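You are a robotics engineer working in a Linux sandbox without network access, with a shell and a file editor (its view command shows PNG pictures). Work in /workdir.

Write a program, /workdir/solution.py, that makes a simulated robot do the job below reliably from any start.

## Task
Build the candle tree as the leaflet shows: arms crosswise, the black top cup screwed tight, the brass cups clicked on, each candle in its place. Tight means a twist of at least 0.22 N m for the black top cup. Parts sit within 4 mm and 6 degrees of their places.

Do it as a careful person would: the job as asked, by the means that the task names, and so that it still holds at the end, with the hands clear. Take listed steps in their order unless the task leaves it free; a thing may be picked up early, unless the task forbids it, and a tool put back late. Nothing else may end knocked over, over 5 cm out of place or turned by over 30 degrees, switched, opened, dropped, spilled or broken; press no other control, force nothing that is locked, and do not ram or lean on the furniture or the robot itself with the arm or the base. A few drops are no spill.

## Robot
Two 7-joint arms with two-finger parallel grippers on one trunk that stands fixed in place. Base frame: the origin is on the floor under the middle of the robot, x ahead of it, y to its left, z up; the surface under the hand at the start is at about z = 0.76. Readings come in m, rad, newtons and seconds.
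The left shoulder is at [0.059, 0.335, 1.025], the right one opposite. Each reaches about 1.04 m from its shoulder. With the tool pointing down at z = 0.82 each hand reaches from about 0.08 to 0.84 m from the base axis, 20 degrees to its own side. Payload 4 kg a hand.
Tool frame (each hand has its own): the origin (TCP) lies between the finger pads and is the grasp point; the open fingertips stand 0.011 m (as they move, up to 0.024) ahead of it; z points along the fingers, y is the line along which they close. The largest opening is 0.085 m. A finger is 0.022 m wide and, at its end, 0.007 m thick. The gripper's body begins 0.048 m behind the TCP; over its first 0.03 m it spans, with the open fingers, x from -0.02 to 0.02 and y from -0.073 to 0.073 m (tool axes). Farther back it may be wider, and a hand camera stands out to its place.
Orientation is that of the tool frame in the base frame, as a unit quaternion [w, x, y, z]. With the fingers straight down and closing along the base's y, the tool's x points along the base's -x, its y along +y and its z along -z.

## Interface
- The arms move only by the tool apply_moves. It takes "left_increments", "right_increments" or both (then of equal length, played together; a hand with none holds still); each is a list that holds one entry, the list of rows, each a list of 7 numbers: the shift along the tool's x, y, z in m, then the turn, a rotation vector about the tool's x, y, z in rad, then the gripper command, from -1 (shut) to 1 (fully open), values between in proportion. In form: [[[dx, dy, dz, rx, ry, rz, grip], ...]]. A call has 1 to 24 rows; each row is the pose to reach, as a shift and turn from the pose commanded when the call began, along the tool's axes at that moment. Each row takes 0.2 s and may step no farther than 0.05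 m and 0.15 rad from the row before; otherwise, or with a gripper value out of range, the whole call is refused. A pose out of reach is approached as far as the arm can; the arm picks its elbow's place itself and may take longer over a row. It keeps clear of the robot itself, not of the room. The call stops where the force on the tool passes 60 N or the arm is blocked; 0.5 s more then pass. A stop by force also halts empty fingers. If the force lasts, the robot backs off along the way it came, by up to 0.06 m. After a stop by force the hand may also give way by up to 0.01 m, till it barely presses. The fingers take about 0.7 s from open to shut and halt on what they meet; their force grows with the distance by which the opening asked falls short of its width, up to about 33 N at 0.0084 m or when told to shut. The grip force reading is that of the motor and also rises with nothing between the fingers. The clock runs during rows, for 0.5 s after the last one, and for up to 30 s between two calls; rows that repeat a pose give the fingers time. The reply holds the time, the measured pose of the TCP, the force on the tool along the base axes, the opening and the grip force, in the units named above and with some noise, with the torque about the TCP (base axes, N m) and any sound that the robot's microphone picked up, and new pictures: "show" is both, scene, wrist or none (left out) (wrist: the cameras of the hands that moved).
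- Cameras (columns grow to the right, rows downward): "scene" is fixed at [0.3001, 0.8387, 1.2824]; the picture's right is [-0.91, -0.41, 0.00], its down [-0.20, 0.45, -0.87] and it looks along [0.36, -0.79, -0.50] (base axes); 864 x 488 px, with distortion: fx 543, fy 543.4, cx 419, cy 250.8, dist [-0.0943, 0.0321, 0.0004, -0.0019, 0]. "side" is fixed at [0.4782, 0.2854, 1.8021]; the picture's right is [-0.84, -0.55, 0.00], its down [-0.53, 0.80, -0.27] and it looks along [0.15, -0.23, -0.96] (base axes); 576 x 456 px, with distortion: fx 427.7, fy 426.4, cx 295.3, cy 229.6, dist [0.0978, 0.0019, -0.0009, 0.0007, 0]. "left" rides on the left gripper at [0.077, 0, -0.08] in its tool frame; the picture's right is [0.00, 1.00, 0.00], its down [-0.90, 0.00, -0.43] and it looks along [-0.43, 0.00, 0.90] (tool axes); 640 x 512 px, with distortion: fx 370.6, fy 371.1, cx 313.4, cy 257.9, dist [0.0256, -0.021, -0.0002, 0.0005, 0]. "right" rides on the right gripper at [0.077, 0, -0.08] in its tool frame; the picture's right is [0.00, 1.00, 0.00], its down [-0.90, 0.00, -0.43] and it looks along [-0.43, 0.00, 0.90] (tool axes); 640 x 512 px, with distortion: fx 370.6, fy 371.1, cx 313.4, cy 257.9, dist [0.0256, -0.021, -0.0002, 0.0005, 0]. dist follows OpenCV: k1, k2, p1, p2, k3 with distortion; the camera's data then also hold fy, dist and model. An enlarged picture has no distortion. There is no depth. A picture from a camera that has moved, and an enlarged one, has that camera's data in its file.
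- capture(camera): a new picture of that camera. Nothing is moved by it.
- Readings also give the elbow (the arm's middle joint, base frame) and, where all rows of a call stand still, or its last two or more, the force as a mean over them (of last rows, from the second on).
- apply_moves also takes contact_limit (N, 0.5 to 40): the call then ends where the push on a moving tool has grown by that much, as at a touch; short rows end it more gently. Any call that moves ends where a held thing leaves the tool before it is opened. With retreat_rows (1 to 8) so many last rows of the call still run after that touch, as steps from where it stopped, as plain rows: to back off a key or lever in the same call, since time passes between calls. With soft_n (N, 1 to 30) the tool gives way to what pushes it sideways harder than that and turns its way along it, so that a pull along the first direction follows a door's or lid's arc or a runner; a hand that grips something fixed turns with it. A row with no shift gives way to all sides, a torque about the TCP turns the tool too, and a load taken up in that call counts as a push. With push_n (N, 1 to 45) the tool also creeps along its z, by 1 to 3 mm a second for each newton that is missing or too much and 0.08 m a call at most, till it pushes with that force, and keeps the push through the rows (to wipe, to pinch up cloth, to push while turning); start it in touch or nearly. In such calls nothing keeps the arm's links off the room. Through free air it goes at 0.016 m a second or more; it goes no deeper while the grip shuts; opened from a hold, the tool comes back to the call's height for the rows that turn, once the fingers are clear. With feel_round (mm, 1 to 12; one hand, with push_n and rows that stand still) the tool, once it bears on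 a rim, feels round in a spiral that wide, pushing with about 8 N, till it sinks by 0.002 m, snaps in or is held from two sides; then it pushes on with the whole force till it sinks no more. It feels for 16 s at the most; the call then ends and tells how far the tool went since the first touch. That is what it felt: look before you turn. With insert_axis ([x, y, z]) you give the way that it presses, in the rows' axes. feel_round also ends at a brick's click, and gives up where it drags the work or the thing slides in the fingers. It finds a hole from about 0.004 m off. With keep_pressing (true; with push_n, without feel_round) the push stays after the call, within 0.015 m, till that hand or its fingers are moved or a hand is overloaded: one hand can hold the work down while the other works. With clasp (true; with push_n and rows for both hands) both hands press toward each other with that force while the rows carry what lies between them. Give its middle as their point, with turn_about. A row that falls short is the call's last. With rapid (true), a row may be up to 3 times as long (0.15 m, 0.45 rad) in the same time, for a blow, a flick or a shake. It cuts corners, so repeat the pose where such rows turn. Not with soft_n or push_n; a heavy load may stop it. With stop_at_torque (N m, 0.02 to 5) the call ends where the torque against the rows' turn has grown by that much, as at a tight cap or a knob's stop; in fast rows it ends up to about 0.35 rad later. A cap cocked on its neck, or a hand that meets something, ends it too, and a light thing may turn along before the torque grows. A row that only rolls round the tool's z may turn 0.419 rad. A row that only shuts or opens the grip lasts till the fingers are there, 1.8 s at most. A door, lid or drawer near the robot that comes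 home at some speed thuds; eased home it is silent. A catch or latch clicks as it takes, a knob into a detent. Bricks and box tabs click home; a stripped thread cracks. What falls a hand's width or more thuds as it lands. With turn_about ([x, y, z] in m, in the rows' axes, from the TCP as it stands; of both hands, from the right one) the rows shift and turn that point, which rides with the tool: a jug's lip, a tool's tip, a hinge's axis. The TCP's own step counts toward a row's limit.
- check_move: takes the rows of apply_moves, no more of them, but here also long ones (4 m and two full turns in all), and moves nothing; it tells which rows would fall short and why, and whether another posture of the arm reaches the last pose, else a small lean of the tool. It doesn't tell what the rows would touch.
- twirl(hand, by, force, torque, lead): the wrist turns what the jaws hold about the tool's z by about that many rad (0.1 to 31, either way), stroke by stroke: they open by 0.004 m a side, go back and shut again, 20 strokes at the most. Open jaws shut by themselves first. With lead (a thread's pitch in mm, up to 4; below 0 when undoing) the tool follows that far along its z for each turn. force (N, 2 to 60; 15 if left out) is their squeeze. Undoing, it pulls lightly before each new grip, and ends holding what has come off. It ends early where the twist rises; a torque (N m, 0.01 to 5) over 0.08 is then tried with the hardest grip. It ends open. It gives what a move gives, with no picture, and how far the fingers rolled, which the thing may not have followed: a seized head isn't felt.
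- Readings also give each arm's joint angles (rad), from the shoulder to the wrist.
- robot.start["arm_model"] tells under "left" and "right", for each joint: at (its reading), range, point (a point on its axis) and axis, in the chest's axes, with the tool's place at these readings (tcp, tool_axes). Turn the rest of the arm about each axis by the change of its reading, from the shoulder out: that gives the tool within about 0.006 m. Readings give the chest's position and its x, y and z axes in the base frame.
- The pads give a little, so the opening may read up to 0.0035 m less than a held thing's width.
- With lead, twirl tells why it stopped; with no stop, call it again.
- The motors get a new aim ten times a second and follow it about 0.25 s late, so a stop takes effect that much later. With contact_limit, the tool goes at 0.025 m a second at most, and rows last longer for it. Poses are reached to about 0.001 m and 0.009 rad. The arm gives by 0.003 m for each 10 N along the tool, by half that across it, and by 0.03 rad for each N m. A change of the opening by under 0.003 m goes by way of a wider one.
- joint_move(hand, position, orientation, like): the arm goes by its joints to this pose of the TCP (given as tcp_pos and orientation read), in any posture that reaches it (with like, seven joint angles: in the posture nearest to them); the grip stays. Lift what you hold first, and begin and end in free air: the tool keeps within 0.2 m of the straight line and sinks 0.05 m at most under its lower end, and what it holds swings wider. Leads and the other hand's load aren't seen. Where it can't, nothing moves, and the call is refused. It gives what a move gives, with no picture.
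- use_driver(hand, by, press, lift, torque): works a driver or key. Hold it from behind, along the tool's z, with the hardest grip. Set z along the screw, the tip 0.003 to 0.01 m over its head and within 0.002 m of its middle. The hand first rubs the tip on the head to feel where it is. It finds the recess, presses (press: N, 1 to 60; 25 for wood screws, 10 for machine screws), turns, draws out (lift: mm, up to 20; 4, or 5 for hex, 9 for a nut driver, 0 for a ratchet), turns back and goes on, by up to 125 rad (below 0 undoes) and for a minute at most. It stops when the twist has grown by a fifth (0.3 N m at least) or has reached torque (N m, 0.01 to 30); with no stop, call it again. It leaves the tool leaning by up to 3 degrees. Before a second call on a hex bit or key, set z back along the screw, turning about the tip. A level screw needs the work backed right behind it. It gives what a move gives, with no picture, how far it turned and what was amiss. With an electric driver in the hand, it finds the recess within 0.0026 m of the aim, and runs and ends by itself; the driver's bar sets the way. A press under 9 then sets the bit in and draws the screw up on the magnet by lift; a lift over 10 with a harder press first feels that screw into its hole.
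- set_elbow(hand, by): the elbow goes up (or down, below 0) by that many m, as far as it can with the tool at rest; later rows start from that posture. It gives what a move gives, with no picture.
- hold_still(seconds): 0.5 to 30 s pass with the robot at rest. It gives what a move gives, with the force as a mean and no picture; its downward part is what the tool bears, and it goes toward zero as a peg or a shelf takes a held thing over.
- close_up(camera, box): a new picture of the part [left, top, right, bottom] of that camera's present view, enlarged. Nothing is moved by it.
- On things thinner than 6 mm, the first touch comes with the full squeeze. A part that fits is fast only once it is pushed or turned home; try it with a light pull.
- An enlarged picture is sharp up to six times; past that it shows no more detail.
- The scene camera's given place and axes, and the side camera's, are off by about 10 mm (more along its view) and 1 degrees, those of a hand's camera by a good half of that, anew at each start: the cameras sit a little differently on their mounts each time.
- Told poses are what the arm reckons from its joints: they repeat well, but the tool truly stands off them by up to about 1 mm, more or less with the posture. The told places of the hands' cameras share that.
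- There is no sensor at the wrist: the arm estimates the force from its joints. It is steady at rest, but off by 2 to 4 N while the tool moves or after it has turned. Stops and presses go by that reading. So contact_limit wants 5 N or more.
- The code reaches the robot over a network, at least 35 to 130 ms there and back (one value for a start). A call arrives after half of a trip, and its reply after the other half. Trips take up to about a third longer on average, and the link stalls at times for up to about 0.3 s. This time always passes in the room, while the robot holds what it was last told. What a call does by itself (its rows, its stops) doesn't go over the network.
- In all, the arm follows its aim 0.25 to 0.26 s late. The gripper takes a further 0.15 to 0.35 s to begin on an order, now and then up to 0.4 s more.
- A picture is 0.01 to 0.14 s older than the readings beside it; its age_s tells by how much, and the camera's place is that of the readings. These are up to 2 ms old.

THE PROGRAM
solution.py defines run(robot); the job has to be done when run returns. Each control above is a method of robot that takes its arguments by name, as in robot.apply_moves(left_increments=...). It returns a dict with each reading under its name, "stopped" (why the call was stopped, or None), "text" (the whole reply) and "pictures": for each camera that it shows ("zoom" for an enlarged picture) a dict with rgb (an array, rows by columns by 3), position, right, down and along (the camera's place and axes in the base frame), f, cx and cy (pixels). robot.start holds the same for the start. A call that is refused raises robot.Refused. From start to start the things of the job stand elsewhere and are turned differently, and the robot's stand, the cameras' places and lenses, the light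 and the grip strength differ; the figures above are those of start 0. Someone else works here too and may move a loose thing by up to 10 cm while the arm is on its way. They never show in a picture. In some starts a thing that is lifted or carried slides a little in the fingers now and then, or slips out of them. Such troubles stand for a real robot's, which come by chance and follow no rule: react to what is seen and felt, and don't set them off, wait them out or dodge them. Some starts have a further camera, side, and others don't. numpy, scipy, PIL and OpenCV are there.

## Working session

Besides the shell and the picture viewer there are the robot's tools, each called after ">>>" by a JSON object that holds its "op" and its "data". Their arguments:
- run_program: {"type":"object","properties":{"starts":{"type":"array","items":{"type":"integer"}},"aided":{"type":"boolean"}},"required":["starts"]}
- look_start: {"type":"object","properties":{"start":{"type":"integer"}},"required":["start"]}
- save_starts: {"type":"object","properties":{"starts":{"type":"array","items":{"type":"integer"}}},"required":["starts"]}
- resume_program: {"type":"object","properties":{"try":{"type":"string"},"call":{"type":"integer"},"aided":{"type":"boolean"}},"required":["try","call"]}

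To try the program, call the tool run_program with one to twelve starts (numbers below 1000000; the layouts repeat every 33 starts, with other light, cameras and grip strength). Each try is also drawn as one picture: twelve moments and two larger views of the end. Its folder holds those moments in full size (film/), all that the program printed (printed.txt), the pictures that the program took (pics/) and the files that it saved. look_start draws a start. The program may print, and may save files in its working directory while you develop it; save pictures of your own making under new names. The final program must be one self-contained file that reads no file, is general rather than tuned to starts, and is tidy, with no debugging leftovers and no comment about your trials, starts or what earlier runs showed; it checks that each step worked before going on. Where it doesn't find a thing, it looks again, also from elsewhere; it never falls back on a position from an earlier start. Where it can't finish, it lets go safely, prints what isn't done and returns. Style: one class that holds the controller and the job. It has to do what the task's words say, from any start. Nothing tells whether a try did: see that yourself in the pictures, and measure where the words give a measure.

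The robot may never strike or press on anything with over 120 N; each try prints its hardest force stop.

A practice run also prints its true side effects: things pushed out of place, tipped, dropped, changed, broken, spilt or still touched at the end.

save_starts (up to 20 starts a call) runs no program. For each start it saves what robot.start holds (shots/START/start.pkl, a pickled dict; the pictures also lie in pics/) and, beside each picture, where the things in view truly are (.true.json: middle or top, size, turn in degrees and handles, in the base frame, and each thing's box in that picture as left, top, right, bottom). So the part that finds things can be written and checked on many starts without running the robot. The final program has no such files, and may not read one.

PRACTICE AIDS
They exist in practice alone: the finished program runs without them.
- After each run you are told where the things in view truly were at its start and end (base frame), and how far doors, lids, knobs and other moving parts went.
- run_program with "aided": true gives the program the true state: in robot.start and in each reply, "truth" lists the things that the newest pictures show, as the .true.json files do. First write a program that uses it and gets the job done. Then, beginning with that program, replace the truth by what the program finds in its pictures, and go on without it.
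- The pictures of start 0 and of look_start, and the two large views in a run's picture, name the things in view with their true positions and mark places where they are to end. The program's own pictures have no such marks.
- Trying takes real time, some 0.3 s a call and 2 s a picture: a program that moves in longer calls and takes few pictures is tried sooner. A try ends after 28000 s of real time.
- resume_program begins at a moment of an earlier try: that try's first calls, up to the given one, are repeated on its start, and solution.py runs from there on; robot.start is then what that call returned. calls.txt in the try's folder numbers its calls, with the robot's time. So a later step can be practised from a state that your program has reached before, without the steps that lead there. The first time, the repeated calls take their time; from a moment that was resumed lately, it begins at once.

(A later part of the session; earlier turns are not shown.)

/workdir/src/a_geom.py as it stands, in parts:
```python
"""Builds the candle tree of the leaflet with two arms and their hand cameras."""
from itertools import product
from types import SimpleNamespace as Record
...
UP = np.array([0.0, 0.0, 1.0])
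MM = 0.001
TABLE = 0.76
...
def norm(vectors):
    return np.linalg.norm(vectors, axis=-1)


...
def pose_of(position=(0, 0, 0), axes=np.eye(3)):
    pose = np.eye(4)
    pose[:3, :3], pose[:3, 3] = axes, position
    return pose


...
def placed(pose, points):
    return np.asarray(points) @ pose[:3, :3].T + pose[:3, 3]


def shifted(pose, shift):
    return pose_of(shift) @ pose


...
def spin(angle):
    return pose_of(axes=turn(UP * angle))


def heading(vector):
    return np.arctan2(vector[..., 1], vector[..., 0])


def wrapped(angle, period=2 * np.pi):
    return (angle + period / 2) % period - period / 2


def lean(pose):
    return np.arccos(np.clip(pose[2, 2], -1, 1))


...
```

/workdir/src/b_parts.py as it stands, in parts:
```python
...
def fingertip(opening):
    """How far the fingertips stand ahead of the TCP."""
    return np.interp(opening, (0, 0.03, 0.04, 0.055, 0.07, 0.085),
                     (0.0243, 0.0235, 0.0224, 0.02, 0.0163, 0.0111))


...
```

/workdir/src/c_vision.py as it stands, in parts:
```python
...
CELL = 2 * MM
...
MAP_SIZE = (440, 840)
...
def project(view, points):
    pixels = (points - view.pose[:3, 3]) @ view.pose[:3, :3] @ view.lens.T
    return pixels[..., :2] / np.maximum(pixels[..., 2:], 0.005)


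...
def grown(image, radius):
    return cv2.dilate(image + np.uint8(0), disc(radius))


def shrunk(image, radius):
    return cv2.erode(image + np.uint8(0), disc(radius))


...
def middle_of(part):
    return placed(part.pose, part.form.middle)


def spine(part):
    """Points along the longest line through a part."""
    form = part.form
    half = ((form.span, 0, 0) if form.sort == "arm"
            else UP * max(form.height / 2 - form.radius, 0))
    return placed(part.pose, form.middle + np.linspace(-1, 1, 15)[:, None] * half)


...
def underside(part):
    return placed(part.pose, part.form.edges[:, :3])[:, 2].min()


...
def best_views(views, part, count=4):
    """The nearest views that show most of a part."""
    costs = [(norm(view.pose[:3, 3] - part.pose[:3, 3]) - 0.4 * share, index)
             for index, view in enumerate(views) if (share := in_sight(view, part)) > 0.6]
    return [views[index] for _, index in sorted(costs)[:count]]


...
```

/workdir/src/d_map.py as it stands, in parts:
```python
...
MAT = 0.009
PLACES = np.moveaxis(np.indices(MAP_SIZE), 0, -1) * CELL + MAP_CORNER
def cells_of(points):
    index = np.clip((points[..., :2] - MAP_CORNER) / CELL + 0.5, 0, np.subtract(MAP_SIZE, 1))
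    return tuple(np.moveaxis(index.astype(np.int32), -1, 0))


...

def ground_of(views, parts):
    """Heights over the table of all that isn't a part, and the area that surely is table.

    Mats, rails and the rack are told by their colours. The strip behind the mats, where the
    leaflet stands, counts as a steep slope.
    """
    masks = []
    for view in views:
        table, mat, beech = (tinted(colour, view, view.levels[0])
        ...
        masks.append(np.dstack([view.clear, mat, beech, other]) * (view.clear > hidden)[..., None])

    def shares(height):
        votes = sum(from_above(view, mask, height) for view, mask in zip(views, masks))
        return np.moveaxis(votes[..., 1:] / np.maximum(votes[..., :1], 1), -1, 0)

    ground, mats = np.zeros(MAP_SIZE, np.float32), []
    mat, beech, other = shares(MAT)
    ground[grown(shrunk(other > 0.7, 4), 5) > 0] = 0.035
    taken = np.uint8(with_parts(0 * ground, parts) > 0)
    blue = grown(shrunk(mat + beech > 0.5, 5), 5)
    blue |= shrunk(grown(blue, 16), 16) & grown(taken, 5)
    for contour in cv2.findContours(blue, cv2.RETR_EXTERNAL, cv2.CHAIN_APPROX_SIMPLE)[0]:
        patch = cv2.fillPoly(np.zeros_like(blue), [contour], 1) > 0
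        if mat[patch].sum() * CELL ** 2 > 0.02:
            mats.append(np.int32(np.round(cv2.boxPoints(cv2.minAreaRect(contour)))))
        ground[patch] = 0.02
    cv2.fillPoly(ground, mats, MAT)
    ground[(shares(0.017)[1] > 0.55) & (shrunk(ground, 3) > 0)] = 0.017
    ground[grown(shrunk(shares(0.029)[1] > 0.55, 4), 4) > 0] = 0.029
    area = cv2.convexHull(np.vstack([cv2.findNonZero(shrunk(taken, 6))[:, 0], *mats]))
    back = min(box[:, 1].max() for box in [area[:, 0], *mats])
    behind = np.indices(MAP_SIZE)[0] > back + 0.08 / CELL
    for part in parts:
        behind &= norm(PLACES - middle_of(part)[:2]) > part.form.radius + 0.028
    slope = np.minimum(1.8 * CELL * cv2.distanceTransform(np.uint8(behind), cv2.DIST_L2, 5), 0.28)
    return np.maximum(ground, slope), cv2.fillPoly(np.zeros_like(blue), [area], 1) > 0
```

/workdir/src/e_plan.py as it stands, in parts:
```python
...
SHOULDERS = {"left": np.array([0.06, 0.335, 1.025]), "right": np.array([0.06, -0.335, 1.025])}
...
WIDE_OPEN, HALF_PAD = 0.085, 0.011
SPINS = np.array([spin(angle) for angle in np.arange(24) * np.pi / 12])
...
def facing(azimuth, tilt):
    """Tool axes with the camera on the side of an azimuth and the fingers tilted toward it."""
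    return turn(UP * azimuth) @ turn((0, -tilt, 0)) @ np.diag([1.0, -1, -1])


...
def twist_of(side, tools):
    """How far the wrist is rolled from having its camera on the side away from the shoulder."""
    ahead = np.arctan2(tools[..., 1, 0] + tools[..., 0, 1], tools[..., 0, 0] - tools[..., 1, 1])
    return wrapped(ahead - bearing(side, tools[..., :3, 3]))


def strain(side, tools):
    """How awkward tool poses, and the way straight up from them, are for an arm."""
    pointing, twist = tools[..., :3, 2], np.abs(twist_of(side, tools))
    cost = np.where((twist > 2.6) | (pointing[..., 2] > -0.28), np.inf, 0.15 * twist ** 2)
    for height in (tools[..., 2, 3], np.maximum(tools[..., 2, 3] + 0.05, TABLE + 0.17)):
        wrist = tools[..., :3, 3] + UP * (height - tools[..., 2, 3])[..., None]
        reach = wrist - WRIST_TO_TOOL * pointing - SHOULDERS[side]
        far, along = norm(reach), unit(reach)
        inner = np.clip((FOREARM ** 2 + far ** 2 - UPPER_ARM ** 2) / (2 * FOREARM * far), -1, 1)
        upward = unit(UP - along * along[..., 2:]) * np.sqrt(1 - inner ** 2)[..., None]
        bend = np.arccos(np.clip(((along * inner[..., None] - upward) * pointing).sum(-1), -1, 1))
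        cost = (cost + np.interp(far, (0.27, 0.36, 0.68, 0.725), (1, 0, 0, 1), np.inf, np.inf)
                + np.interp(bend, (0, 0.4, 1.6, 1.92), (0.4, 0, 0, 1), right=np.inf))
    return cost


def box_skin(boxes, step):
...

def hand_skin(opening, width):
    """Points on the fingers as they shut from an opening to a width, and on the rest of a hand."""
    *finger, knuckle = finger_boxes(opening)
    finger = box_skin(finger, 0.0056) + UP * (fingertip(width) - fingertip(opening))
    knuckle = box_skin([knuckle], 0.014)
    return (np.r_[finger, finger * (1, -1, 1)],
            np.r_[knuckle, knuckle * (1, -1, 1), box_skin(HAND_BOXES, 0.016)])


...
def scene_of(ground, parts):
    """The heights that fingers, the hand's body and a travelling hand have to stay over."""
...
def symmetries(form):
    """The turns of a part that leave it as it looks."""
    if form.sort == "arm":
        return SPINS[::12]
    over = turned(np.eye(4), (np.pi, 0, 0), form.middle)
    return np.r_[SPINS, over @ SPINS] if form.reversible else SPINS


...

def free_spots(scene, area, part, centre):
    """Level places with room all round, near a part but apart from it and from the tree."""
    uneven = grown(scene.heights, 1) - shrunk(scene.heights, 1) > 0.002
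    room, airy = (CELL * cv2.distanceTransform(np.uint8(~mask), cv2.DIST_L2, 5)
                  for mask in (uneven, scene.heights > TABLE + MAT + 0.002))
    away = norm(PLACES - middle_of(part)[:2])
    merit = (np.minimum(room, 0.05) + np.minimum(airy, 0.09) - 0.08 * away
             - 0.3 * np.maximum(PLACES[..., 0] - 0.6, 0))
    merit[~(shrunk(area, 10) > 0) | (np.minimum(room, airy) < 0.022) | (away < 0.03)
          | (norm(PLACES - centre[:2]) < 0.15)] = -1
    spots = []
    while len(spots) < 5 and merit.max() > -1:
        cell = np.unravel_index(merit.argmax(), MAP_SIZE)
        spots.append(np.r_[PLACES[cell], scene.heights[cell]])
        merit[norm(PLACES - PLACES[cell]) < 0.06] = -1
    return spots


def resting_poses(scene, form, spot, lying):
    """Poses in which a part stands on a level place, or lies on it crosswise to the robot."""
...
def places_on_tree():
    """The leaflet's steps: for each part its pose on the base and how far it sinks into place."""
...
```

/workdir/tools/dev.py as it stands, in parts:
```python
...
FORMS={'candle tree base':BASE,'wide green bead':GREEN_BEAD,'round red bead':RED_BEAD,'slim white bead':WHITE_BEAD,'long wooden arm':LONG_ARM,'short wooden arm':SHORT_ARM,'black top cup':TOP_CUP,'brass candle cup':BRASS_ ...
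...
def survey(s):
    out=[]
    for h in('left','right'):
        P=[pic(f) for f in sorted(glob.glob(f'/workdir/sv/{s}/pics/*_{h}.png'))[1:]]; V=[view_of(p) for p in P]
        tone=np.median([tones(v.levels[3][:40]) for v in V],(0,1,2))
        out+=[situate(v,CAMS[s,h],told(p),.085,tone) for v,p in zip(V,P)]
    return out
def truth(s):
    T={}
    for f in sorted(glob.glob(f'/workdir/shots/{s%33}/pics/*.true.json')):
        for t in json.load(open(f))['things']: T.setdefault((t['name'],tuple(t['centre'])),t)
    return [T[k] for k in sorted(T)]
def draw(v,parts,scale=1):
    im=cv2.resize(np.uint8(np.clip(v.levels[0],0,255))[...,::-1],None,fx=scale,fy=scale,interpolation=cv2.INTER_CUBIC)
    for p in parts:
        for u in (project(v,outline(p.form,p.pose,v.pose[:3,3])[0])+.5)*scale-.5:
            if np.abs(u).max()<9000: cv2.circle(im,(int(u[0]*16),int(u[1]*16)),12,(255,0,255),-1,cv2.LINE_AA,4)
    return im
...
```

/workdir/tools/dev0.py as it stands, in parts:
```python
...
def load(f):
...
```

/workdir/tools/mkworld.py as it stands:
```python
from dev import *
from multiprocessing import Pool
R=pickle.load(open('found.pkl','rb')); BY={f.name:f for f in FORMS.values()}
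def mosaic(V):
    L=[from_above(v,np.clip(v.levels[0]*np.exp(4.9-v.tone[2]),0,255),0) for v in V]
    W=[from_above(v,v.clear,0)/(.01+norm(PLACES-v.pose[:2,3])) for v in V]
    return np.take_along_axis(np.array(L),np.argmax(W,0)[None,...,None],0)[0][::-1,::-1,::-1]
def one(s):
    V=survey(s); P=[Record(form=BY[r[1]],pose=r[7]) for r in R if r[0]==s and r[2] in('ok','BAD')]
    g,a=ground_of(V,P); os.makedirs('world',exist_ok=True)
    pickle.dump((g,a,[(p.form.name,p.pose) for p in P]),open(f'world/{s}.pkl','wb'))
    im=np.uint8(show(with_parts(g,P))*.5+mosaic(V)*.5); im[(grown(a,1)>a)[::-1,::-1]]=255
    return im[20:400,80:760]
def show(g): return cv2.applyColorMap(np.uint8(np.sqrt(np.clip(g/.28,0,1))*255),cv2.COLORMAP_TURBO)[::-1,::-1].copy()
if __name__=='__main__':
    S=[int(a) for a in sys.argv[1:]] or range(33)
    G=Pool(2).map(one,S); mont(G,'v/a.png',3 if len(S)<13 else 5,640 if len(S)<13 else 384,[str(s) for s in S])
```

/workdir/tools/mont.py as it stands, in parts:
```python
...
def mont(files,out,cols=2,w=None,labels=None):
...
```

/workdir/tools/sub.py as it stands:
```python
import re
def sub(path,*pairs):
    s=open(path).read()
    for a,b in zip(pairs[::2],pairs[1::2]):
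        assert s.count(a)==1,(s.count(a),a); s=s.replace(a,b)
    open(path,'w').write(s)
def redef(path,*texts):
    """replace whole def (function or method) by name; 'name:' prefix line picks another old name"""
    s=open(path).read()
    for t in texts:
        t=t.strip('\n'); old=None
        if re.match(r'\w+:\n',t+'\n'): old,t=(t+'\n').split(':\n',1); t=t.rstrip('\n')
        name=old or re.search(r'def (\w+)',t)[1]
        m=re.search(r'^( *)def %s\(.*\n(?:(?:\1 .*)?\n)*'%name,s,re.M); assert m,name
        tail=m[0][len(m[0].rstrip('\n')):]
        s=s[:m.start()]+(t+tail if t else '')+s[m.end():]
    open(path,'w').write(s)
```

View /workdir/v/a.png

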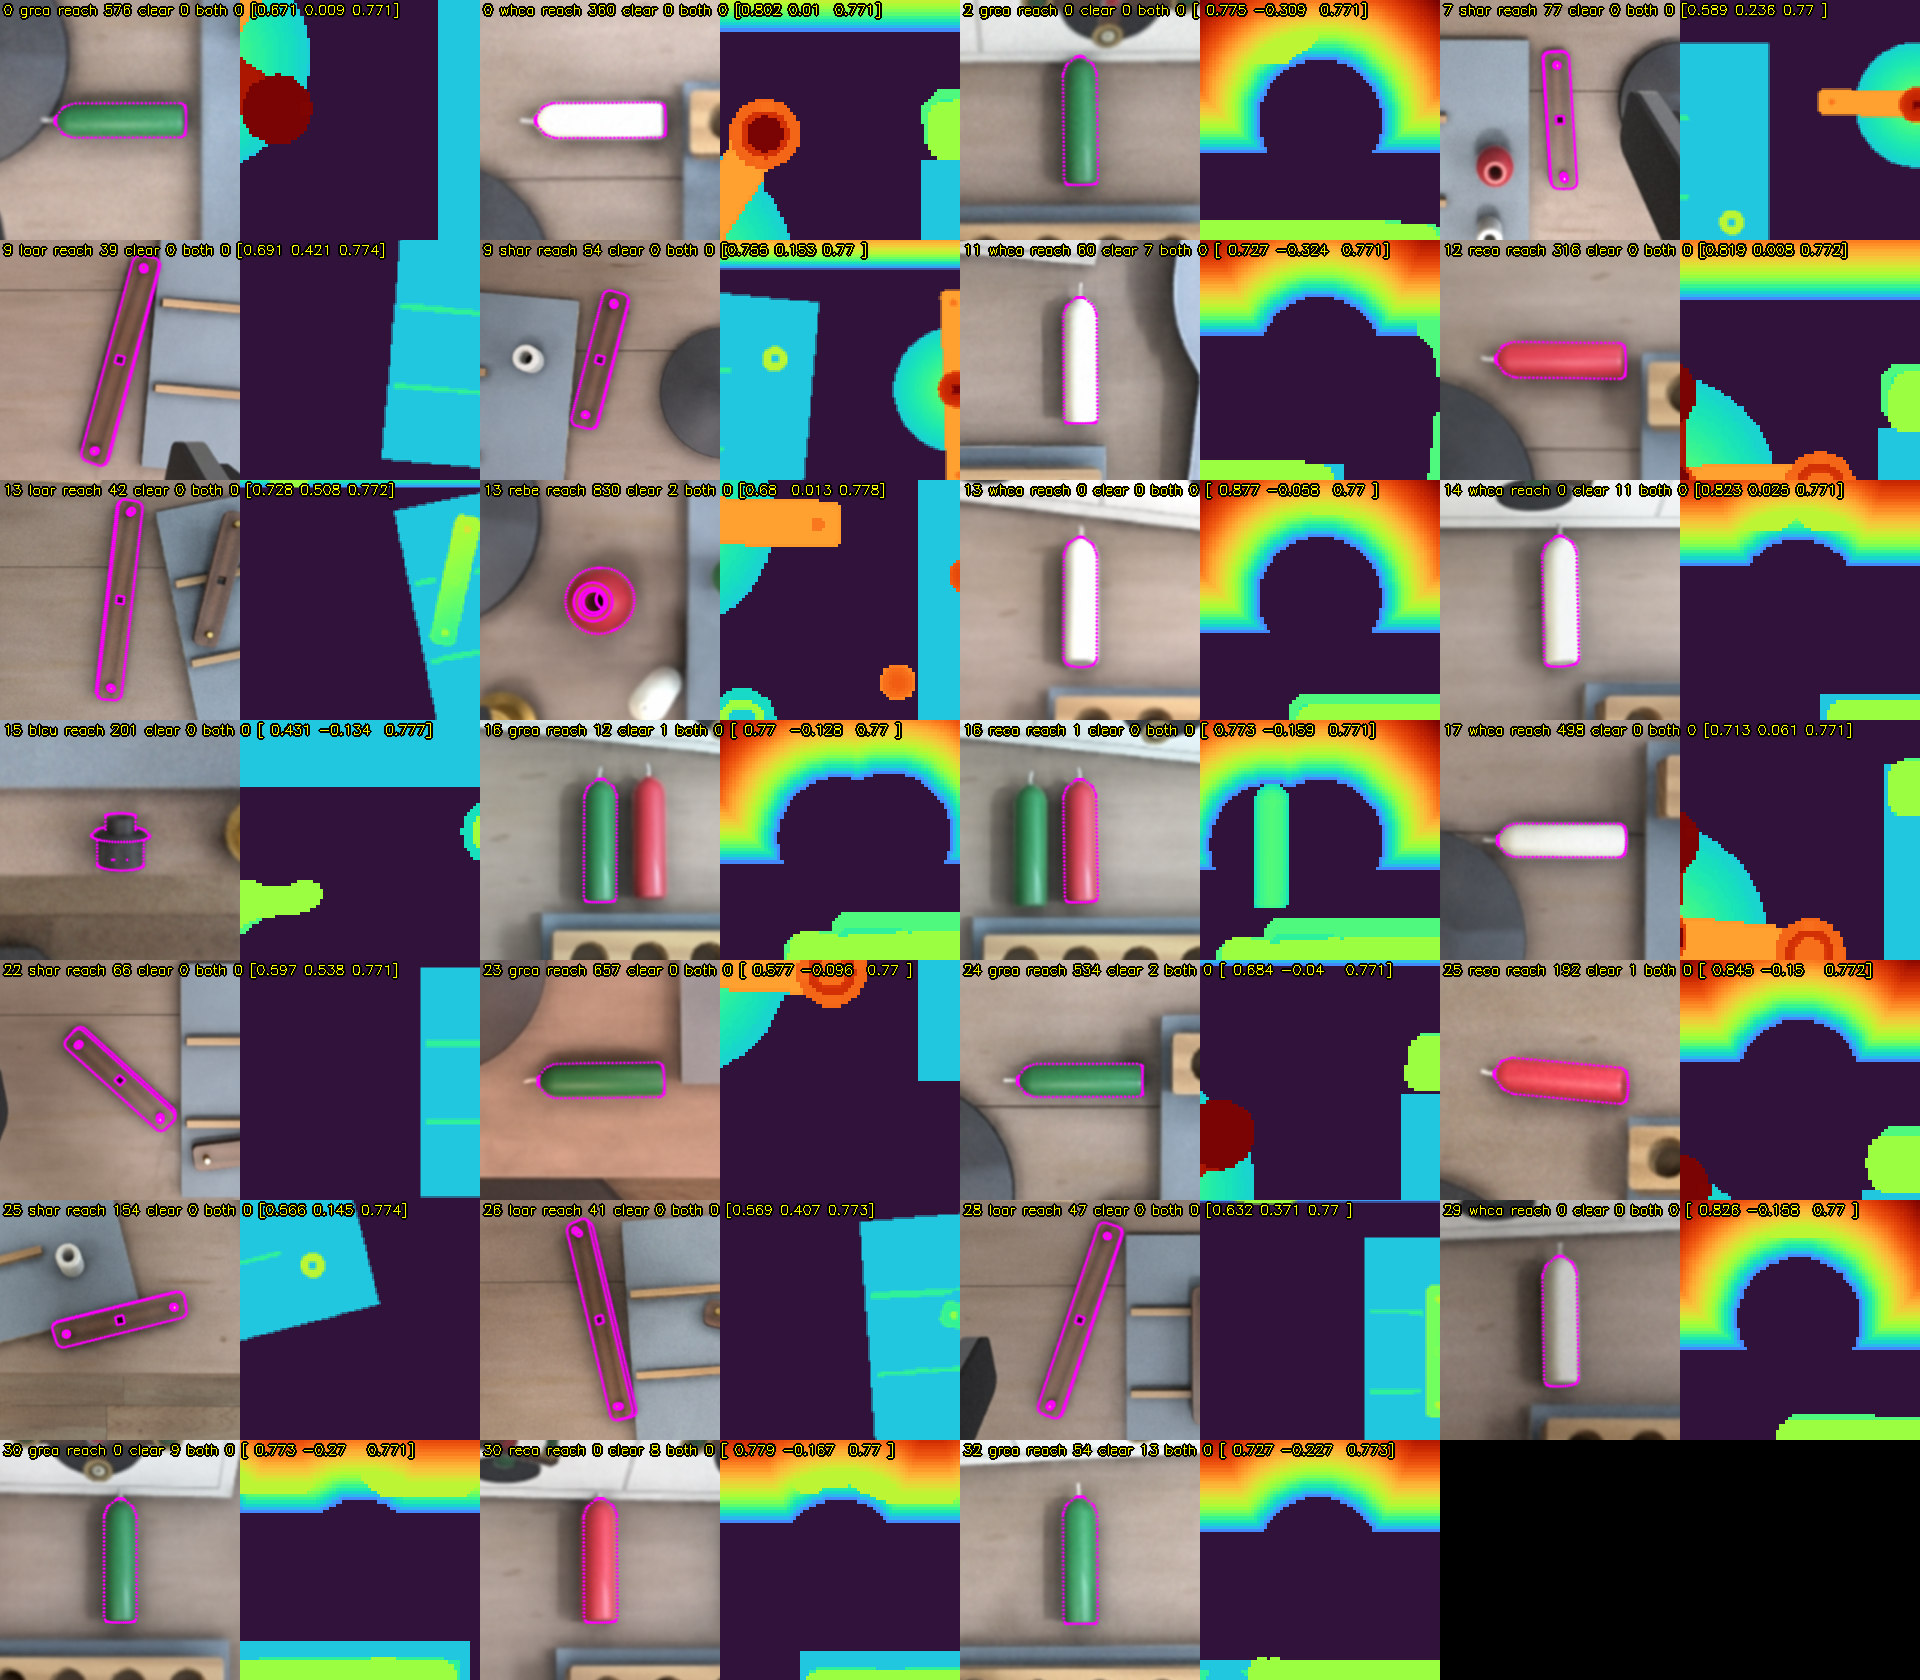

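```bash
cd /workdir && python - <<'E'
import sys; sys.path.insert(0,'tools')
from sub import *
sub('src/a_geom.py','from itertools','from functools import cache\nfrom itertools')
sub('src/e_plan.py','def hand_skin(opening, width):','@cache\ndef hand_skin(opening, width):')
redef('src/e_plan.py','gape:','''
def crowding(scene, tools, grip):
    """How near tool poses come to other things; infinite where they touch."""
    cost = np.zeros(len(tools))
    checks = zip(hand_skin(grip.gape, grip.width), (scene.fingers, scene.body),
                 ((np.inf, 3, 1, 0.3), (np.inf, 1.5, 0.4)))
    for points, heights, fines in checks:
        for index in np.flatnonzero(np.isfinite(cost)):
            at = placed(tools[index], points)
            cost[index] += np.where((heights[cells_of(at)] > at[:, 2:]).any(0), fines, 0).max()
    return cost
''','''
def grips(form, firm):
    """Ways to hold a part: the tool's pose in the part's frame, and what speaks against it.

    Each is given by the tool's tilt from the part's axis, the height of the pads' lowest corner
    and their offset from the axis (mm). Only firm ones will do for fitting the part.
    """
    def grip(tilt, low, offset, cost, width=form.width, gape=None, azimuth=0.0):
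        axes = facing(azimuth, tilt)
        touch = offset * MM, 0, low * MM + HALF_PAD * np.abs(axes[2]).sum()
        return Record(pose=pose_of(touch - axes[:, 2] * (fingertip(width) - HALF_PAD), axes),
                      width=width, gape=gape or max(width + 0.013, 2 * form.radius + 0.008),
                      cost=cost)

    tilts = [0.3, 0.55, 0.78, 1, 1.25] + ([] if firm else [1.57, 1.85, 2.15, 2.4])
    tilts = [0] + tilts + [-tilt for tilt in tilts]
    if form.sort == "arm":
        span = form.span / MM
        found = [grip(tilt, low, offset, abs(tilt - 0.55) + 0.6 * (low - 2) + 0.015 * abs(offset))
                 for tilt, low, offset in product(tilts, (2, 3.5), (0, 22, -22, 42, -42))
                 if abs(tilt) < 0.8]
        if not firm:
            found += [grip(tilt, 11.5, end, 1.5 + abs(tilt - 0.3), 0.006, 0.02, azimuth)
                      for tilt, end, azimuth in product(tilts, (span, -span), heading(SPINS[::6, 0]))
                      if abs(tilt) < 0.8]
        return found
    lows = {"bead": (2.5, 5), "cup": (14.5,), "candle": (32, 42, 23)}[form.sort]
    found = []
    for tilt, (rank, low), shy in product(tilts, enumerate((10, 4) if form.reversible else lows),
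                                          (0, 4.5, 8)):
        cost = abs(tilt - 0.6)
        if form.sort == "candle":
            cost = np.interp(tilt, (-1.25, 0, 0.3, 0.55, 1, 2.4), (1.5, 0.1, 0, 1.2, 0.6, 1))
        if tilt or not shy:
            found.append(grip(tilt, low, -shy * np.sign(tilt), cost + 0.2 * rank + 0.12 * shy))
    return found
''','''
def rated(scene, tools, grip):
    """For each arm the cost of each tool pose."""
    strains = np.array([strain(side, tools) for side in SHOULDERS])
    within_reach = np.isfinite(strains).any(0)
    strains[:, within_reach] += crowding(scene, tools[within_reach], grip)
    return strains


def access(scene, part, firm):
    """The least cost of having a hand on a part."""
    return min(grip.cost + rated(scene, part.pose @ symmetries(part.form) @ grip.pose, grip).min()
               for grip in grips(part.form, firm))
''','''
def transfers(scene, part, goals, grips):
    """Ways to take a part and set it down in one of some poses, best first."""
    found = []
    for grip in grips:
        picks, puts = part.pose @ symmetries(part.form) @ grip.pose, goals @ grip.pose
        at_pick = rated(scene, picks, grip)
        if np.isfinite(at_pick).any():
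            for side, taking, setting in zip(SHOULDERS, at_pick, rated(scene, puts, grip)):
                rolls = np.abs(twist_of(side, picks)[:, None] - twist_of(side, puts))
                total = grip.cost + taking[:, None] + setting + 0.1 * rolls
                pick, put = np.unravel_index(total.argmin(), total.shape)
                found.append(Record(cost=total[pick, put], side=side, part=part, grip=grip,
                                    pick=picks[pick], goal=goals[put]))
    return sorted((each for each in found if each.cost < np.inf), key=lambda each: each.cost)
''','''
def free_spots(scene, area, part, centre):
    """Level places with room all round, near a part but apart from it and from the tree."""
    uneven = grown(scene.heights, 1) - shrunk(scene.heights, 1) > 0.002
    room, airy = (CELL * cv2.distanceTransform(np.uint8(~mask), cv2.DIST_L2, 5)
                  for mask in (uneven, scene.heights > TABLE + 0.02))
    away = norm(PLACES - middle_of(part)[:2])
    merit = (np.minimum(room, part.form.reach + 0.02) + np.minimum(airy, 0.1) - 0.08 * away
             - 0.3 * np.maximum(PLACES[..., 0] - 0.6, 0))
    merit[~area | (np.minimum(room, airy) < 0.022) | (away < 0.03)
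          | (norm(PLACES - centre[:2]) < 0.17)] = -1
    spots = []
    while len(spots) < 6 and merit.max() > -1:
        cell = np.unravel_index(merit.argmax(), MAP_SIZE)
        spots.append(np.r_[PLACES[cell], scene.heights[cell]])
        merit[norm(PLACES - PLACES[cell]) < 0.07] = -1
    return spots
''')
sub('src/d_map.py','''    ground[grown(shrunk(other > 0.7, 4), 5) > 0] = 0.035
''','''    ground[grown(shrunk(other > 0.7, 4), 5) > 0] = 0.035
''','''    area = cv2.convexHull(np.vstack([cv2.findNonZero(shrunk(taken, 6))[:, 0], *mats]))
    back = min(box[:, 1].max() for box in [area[:, 0], *mats])
    behind = np.indices(MAP_SIZE)[0] > back + 0.08 / CELL
''','''    boxes = mats or [cv2.findNonZero(taken)[:, 0]]
    rows, columns = np.indices(MAP_SIZE)
    front, back = max(box[:, 1].min() for box in boxes), min(box[:, 1].max() for box in boxes)
    beside = np.abs(columns - np.clip(columns, *np.sort(np.vstack(boxes)[:, 0])[[0, -1]]))
    ground[(rows < front) & (ground > MAT)] = 0
    behind = rows > back + 0.08 / CELL
''','''    return np.maximum(ground, slope), cv2.fillPoly(np.zeros_like(blue), [area], 1) > 0
''','''    return np.maximum(ground, slope), (rows > front + 20) & (rows < back) & (beside < 70)
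''')
sub('src/d_map.py','''def ground_of(''','''def at_rest(part):
    """A part's pose with the noise taken out of a level attitude and of its height."""
    form, middle = part.form, middle_of(part)
    if form.sort == "arm":
        yaw, pitch, roll = Rotation.from_matrix(part.pose[:3, :3]).as_euler("ZYX")
        angles = yaw, pitch * (abs(pitch) > 0.025), roll * (abs(roll) > 0.13)
    else:
        axis = part.pose[:3, 2] * (-1 if form.reversible and lean(part.pose) > np.pi / 2 else 1)
        tip = np.arccos(np.clip(axis[2], -1, 1))
        off_level = wrapped(tip, np.pi if form.sort == "cup" else np.pi / 2)
        angles = heading(axis), tip - off_level * (abs(off_level) < 0.003 / form.reach), 0
    pose = pose_of(middle, Rotation.from_euler("ZYX", angles).as_matrix()) @ pose_of(-form.middle)
    floating = underside(Record(form=form, pose=pose)) - TABLE
    if floating > 0.004:
        floating = (floating - MAT) * (abs(floating - MAT) < 0.002)
    return shifted(pose, -UP * floating)


def ground_of(''')
E
cat > tools/dry.py <<'E'
from dev import *
from multiprocessing import Pool
BY={f.name:f for f in FORMS.values()}
def sn(f): return f.name[0]+f.name[1]+f.name.split()[-1][:2]
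def diag(s,sc,p):
    r=[];c=[]
    for g in grips(p.form,False):
        picks=p.pose@symmetries(p.form)@g.pose; picks=picks[picks[:,2,2]<-.28]
        r+=list(np.isfinite(np.minimum(strain('left',picks),strain('right',picks)))); c+=list(np.isfinite(crowding(sc,picks,g)))
    r=np.array(r);c=np.array(c)
    V=survey(s); v=best_views(V,p)[0]; k=1 if p.form.sort=='arm' else 1.8
    im=cv2.getRectSubPix(draw(v,[p],k),(240,240),tuple(map(float,project(v,middle_of(p))*k)))
    h=cv2.applyColorMap(np.uint8(np.sqrt(np.clip((sc.heights-TABLE)/.12,0,1))*255),cv2.COLORMAP_TURBO); i,j=cells_of(middle_of(p)); n=int(136/k)
    h=cv2.resize(cv2.getRectSubPix(h,(n,n),(float(j),float(i))),(240,240),interpolation=0)[::-1,::-1]
    mont([np.hstack([im,h])],'v/stuck_%02d_%s_%d.png'%(s,sn(p.form),j),1,None,['%d %s reach %d clear %d both %d %s'%(s,sn(p.form),r.sum(),c.sum(),(r&c).sum(),middle_of(p))])
def one(s):
    g,area,P=pickle.load(open(f'world/{s}.pkl','rb')); P=[Record(form=BY[n],pose=p) for n,p in P]
    for p in P: p.pose=at_rest(p)
    base=P.pop(0); yaw=np.radians([t for t in truth(s) if 'base' in t['name']][0]['yaw']); t0=time.time(); ST=places_on_tree()
    def tree(T,n): return [base]+[Record(form=pl.form,pose=T@pl.local) for st in ST[:n] for pl in st]
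    def room(T,p): return norm((spine(Record(form=LONG_ARM,pose=T))[:,None]-spine(p))[...,:2]).min()-.021-p.form.radius
    def cost(T):
        sc=scene_of(g,tree(T,6))
        return sum(min(10,access(sc,Record(form=pl.form,pose=T@pl.local),True)) for pl in ST[6])+sum(40*max(0,.05-room(T,p)) for p in P if p.form not in(GREEN_BEAD,LONG_ARM) ) if 0 else sum(min(10,access(sc,Record(form=pl.form,pose=T@pl.local),True)) for pl in ST[6])+sum(40*max(0,.05-room(T,p)) for p in P)
    T=base.pose=min([pose_of((*base.pose[:2,3],TABLE))@spin(yaw+a) for a in (0,np.pi/2)],key=cost); built=[base]; out=['%d cost %.1f:'%(s,cost(T))]
    def others(p): return [q for q in P if q is not p]
    def aside(p):
        sc=scene_of(g,built+others(p)); w=None; spots=free_spots(sc,area,p,T[:3,3])
        for lying in (0,1):
            for spot in spots:
                G=resting_poses(sc,p.form,spot,lying)
                if not w and len(G): w=(transfers(sc,p,G,grips(p.form,False)) or [None])[0]
        if not w: diag(s,sc,p); out.append('**%s STUCK**'%sn(p.form)); return False
        out.append('[%s %.0f>%.0f %.1f]'%(sn(p.form),np.degrees(lean(p.pose)),np.degrees(lean(w.goal)),w.cost)); p.pose=w.goal; p.pose=at_rest(p); return True
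    for k,step in enumerate(ST):
        if k==1:
            for p in P:
                if p.form is not LONG_ARM and norm(middle_of(p)[:2]-T[:2,3])<.2 and access(scene_of(g,tree(T,[any(pl.form is p.form for pl in st) for st in ST].index(True))),p,False)>5: out.append('pre:'); aside(p)
        for pl in sorted(step,key=lambda pl:-norm((T@pl.local)[:2,3]-(0,-.2))):
            for k in range(3):
                W=sorted([w for p in P if p.form is pl.form for w in transfers(scene_of(g,built+others(p)),p,T@pl.local@symmetries(p.form)[:24],grips(p.form,True))[:1]],key=lambda w:w.cost)
                if W:
                    w=W[0]; out.append('%s %s%.1f/%+.0f'%(sn(pl.form),w.side[0],w.cost,10*np.arcsin(w.grip.pose[0,2]))+'!'*(w.cost>6).item()); P=others(w.part); break
                p=[p for p in P if p.form is pl.form][0]
                if not aside(p): P=others(p); break
            built.append(Record(form=pl.form,pose=T@pl.local))
    if len(sys.argv)==1: out=[o for o in out if any(c in o for c in '![*:')]
    return ' '.join(out)+' %.0fs'%(time.time()-t0)
if __name__=='__main__':
    os.system('rm -f v/stuck*')
    for r in Pool(2).imap(one,[int(a) for a in sys.argv[1:]] or range(33)): print(r,flush=True)
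    F=sorted(glob.glob('v/stuck*'))
    if F: mont([cv2.imread(f) for f in F],'v/a.png',4)
E
python tools/mkworld.py; python tools/dry.py
```

```text
0 cost 4.1: pre: **whca STUCK** [brcu 0>0 2.8] **whca STUCK** [grca 90>90 2.8] 8s
1 cost 10.9: [brcu 0>0 0.2] [brcu 0>0 0.2] [brcu 0>0 0.2] 7s
2 cost 1.6: [grca 90>90 3.6] 6s
3 cost 2.1: 4s
4 cost 1.8: 7s
5 cost 2.6: 5s
6 cost 2.4: 7s
7 cost 1.0: pre: **whca STUCK** **whca STUCK** 8s
8 cost 2.7: 6s
9 cost 8.2: [loar 22>0 1.6] [shar 0>0 2.2] 5s
10 cost 0.9: 6s
11 cost 2.5: [whca 90>90 2.1] 7s
12 cost 4.0: pre: **reca STUCK** **reca STUCK** 8s
13 cost 3.3: [loar 11>0 1.7] **rebe STUCK** [whca 90>90 3.1] 8s
14 cost 0.7: [whca 90>90 2.7] 6s
15 cost 0.9: [whca 90>90 2.6] 7s
16 cost 1.5: **reca STUCK** [grca 90>90 3.0] 8s
17 cost 1.5: pre: [whca 90>0 3.7] 6s
18 cost 8.4: 5s
19 cost 3.9: **brcu STUCK** 8s
20 cost 0.9: 7s
21 cost 0.6: 9s
22 cost 2.1: 7s
23 cost 2.5: pre: [grca 90>0 2.0] 6s
24 cost 3.6: pre: [grca 90>0 2.9] [whca 90>90 2.3] 8s
25 cost 4.8: pre: **reca STUCK** [loar 3>0 1.1] [loar 0>0 0.2] [loar 0>0 0.2] [shar 24>0 1.7] **reca STUCK** 10s
26 cost 0.6: [loar 17>0 1.5] [grca 90>90 3.1] 8s
27 cost 1.4: [reca 90>90 2.7] 8s
28 cost 2.3: 8s
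29 cost 0.6: [whca 90>90 3.4] 7s
30 cost 2.1: [reca 90>90 2.2] [grca 90>90 2.1] 7s
31 cost 1.9: 6s
32 cost 2.1: [reca 90>90 2.2] [grca 90>90 2.1] 7s
```

View /workdir/v/a.png

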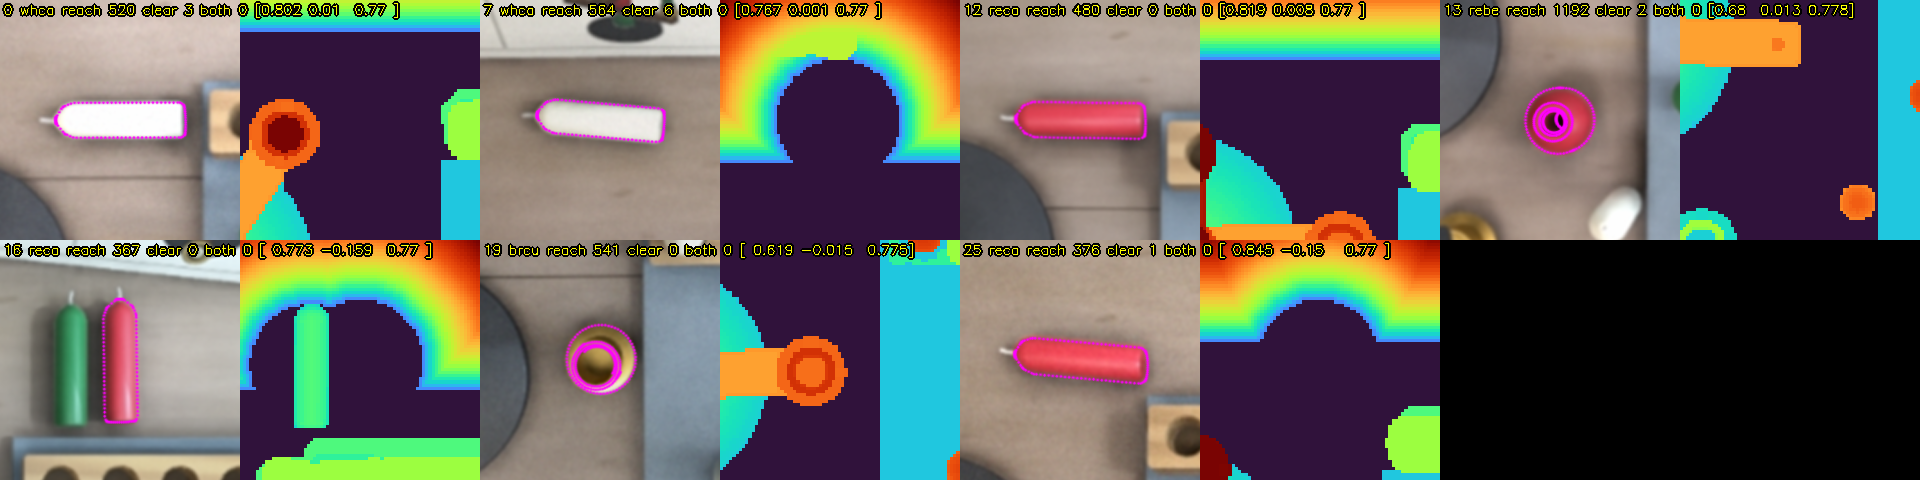

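```bash
cd /workdir && python - <<'E'
import sys; sys.path.insert(0,'tools')
from sub import *
sub('src/e_plan.py','''    knuckle = box_skin([knuckle], 0.014)
''','''    knuckle = box_skin([knuckle], 0.014)
    slant = opening / 2 + 0.85 * (fingertip(opening) - 0.012 - knuckle[:, 2])
    knuckle[:, 1] = np.minimum(knuckle[:, 1], slant)
''','''(0, 22, -22, 42, -42))
                 if abs(tilt) < 0.8]''','''np.linspace(18 - span, span - 18, 7))
                 if abs(tilt) < 1.1]''','''            found.append(grip(tilt, low, -shy * np.sign(tilt), cost + 0.2 * rank + 0.12 * shy))
    return found
''','''            found.append(grip(tilt, low, -shy * np.sign(tilt), cost + 0.2 * rank + 0.12 * shy))
    if form.sort == "candle" and not firm:
        for tilt, low, depth, roll in product(tilts, (22, 8), (6, 3.5), (0, 0.09, -0.09)):
            shy = HALF_PAD / MM * (abs(np.sin(tilt)) + abs(np.cos(tilt))) - depth
            if abs(tilt) > 0.7:
                found.append(grip(tilt, low, -shy * np.sign(tilt), 5 - 0.5 * depth - 0.02 * low,
                                  gape=form.width + 0.006))
                found[-1].pose = spin(roll) @ found[-1].pose
    return found
''','''    """The least cost of having a hand on a part."""
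''','''    """The least cost of having a hand on a part."""
    if covered(scene, part):
        return np.inf
''','''def access(''','''def covered(scene, part):
    points = placed(part.pose, part.form.skin)
    return np.mean(scene.heights[cells_of(points)] > points[:, 2].max() + 0.005) > 0.03


def access(''','''    for grip in grips:
''','''    for grip in [] if covered(scene, part) else grips:
''','(0.27, 0.36, 0.68, 0.725)','(0.27, 0.36, 0.68, 0.728)')
sub('src/d_map.py','''    behind = rows > back + 0.08 / CELL
    for part in parts:
        behind &= norm(PLACES - middle_of(part)[:2]) > part.form.radius + 0.028
    slope = np.minimum(1.8 * CELL * cv2.distanceTransform(np.uint8(behind), cv2.DIST_L2, 5), 0.28)
    return np.maximum(ground, slope), (rows > front + 20) & (rows < back) & (beside < 70)
''','''    behind = (rows - back) * CELL - 0.08
    for part in parts:
        ahead, aside = np.moveaxis(PLACES - middle_of(part)[:2], -1, 0)
        behind = np.minimum(behind, ahead + 0.25 * np.abs(aside) - part.form.radius - 0.028)
    slope = np.float32(np.minimum(1.8 * behind, 0.28))
    return np.maximum(ground, slope), (rows > front + 20) & (rows < back) & (beside < 70)
''')
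sub('tools/dry.py',"""if p.form is not LONG_ARM and norm(middle_of(p)[:2]-T[:2,3])<.2 and access(scene_of(g,tree(T,[any(pl.form is p.form for pl in st) for st in ST].index(True))),p,False)>5: out.append('pre:'); aside(p)""",
"""if p.form is not LONG_ARM and norm(middle_of(p)[:2]-T[:2,3])<.2 and access(scene_of(g,tree(T,num(p)+(num(p)>5))+[q for q in P if num(q)>num(p)]),p,False)>5: out.append('pre:'); aside(p)""",
"    def others(p)","    def num(p): return [any(pl.form is p.form for pl in st) for st in ST].index(True)\n    def others(p)",
"out=['%d cost %.1f:'%(s,cost(T))]","out=['%d cost %.1f %s %.0f:'%(s,cost(T),T[:2,3].round(2),np.degrees(wrapped(heading(T[:3,0]),np.pi)))]")
E
python tools/mkworld.py; python tools/dry.py | grep -E "\[[a-z]|STUCK|!"
```

```text
0 cost 4.1 [0.71 0.11] -33: pre: [grca 90>0 3.9] pre: [whca 90>0 5.7] [brcu 0>0 2.7] 6s
1 cost 7.5 [0.75 0.01] -86: brcu l6.2/+13! 5s
2 cost 1.6 [0.64 0.02] -80: [grca 90>90 2.1] 7s
7 cost 1.0 [0.6 0.1] -2: [whca 90>90 3.8] 7s
9 cost 8.0 [0.72 0.02] -88: [loar 22>0 1.6] [shar 0>0 2.2] 6s
11 cost 2.5 [ 0.61 -0.02] 87: [whca 90>90 2.0] 8s
12 cost 3.9 [0.74 0.09] -89: pre: [reca 90>90 5.3] 7s
13 cost 3.3 [0.73 0.12] 88: pre: [rebe 0>0 1.9] [loar 11>0 1.7] [whca 90>90 2.4] 7s
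14 cost 0.7 [0.58 0.19] -16: [whca 90>90 1.9] 7s
15 cost 0.9 [0.56 0.13] -35: [whca 90>0 6.7] 8s
16 cost 1.5 [0.58 0.1 ] 16: **reca STUCK** [grca 90>90 2.0] 10s
17 cost 1.5 [0.65 0.15] 84: [whca 90>90 4.0] 8s
18 cost 8.3 [0.75 0.12] -90: pre: [brcu 0>0 0.1] 5s
19 cost 3.9 [0.61 0.1 ] -88: pre: [brcu 0>0 0.4] 7s
23 cost 2.5 [0.65 0.01] 87: [grca 90>90 2.4] 7s
24 cost 3.6 [0.62 0.07] -55: pre: [grca 90>0 2.9] [whca 90>0 6.5] 8s
25 cost 4.4 [ 0.72 -0.06] -11: pre: [reca 90>90 5.9] [shar 24>0 1.6] 7s
26 cost 0.6 [ 0.48 -0.  ] 9: [loar 17>0 1.5] [grca 90>90 2.0] 8s
27 cost 1.4 [ 0.63 -0.02] 52: [reca 90>90 2.3] 8s
29 cost 0.6 [ 0.61 -0.01] -31: [whca 90>90 2.1] 8s
30 cost 2.1 [0.64 0.01] -90: **blcu STUCK** [reca 90>90 2.0] [grca 90>90 2.0] 8s
32 cost 2.1 [0.59 0.05] -6: [reca 90>0 6.7] [grca 90>90 2.0] 8s
```

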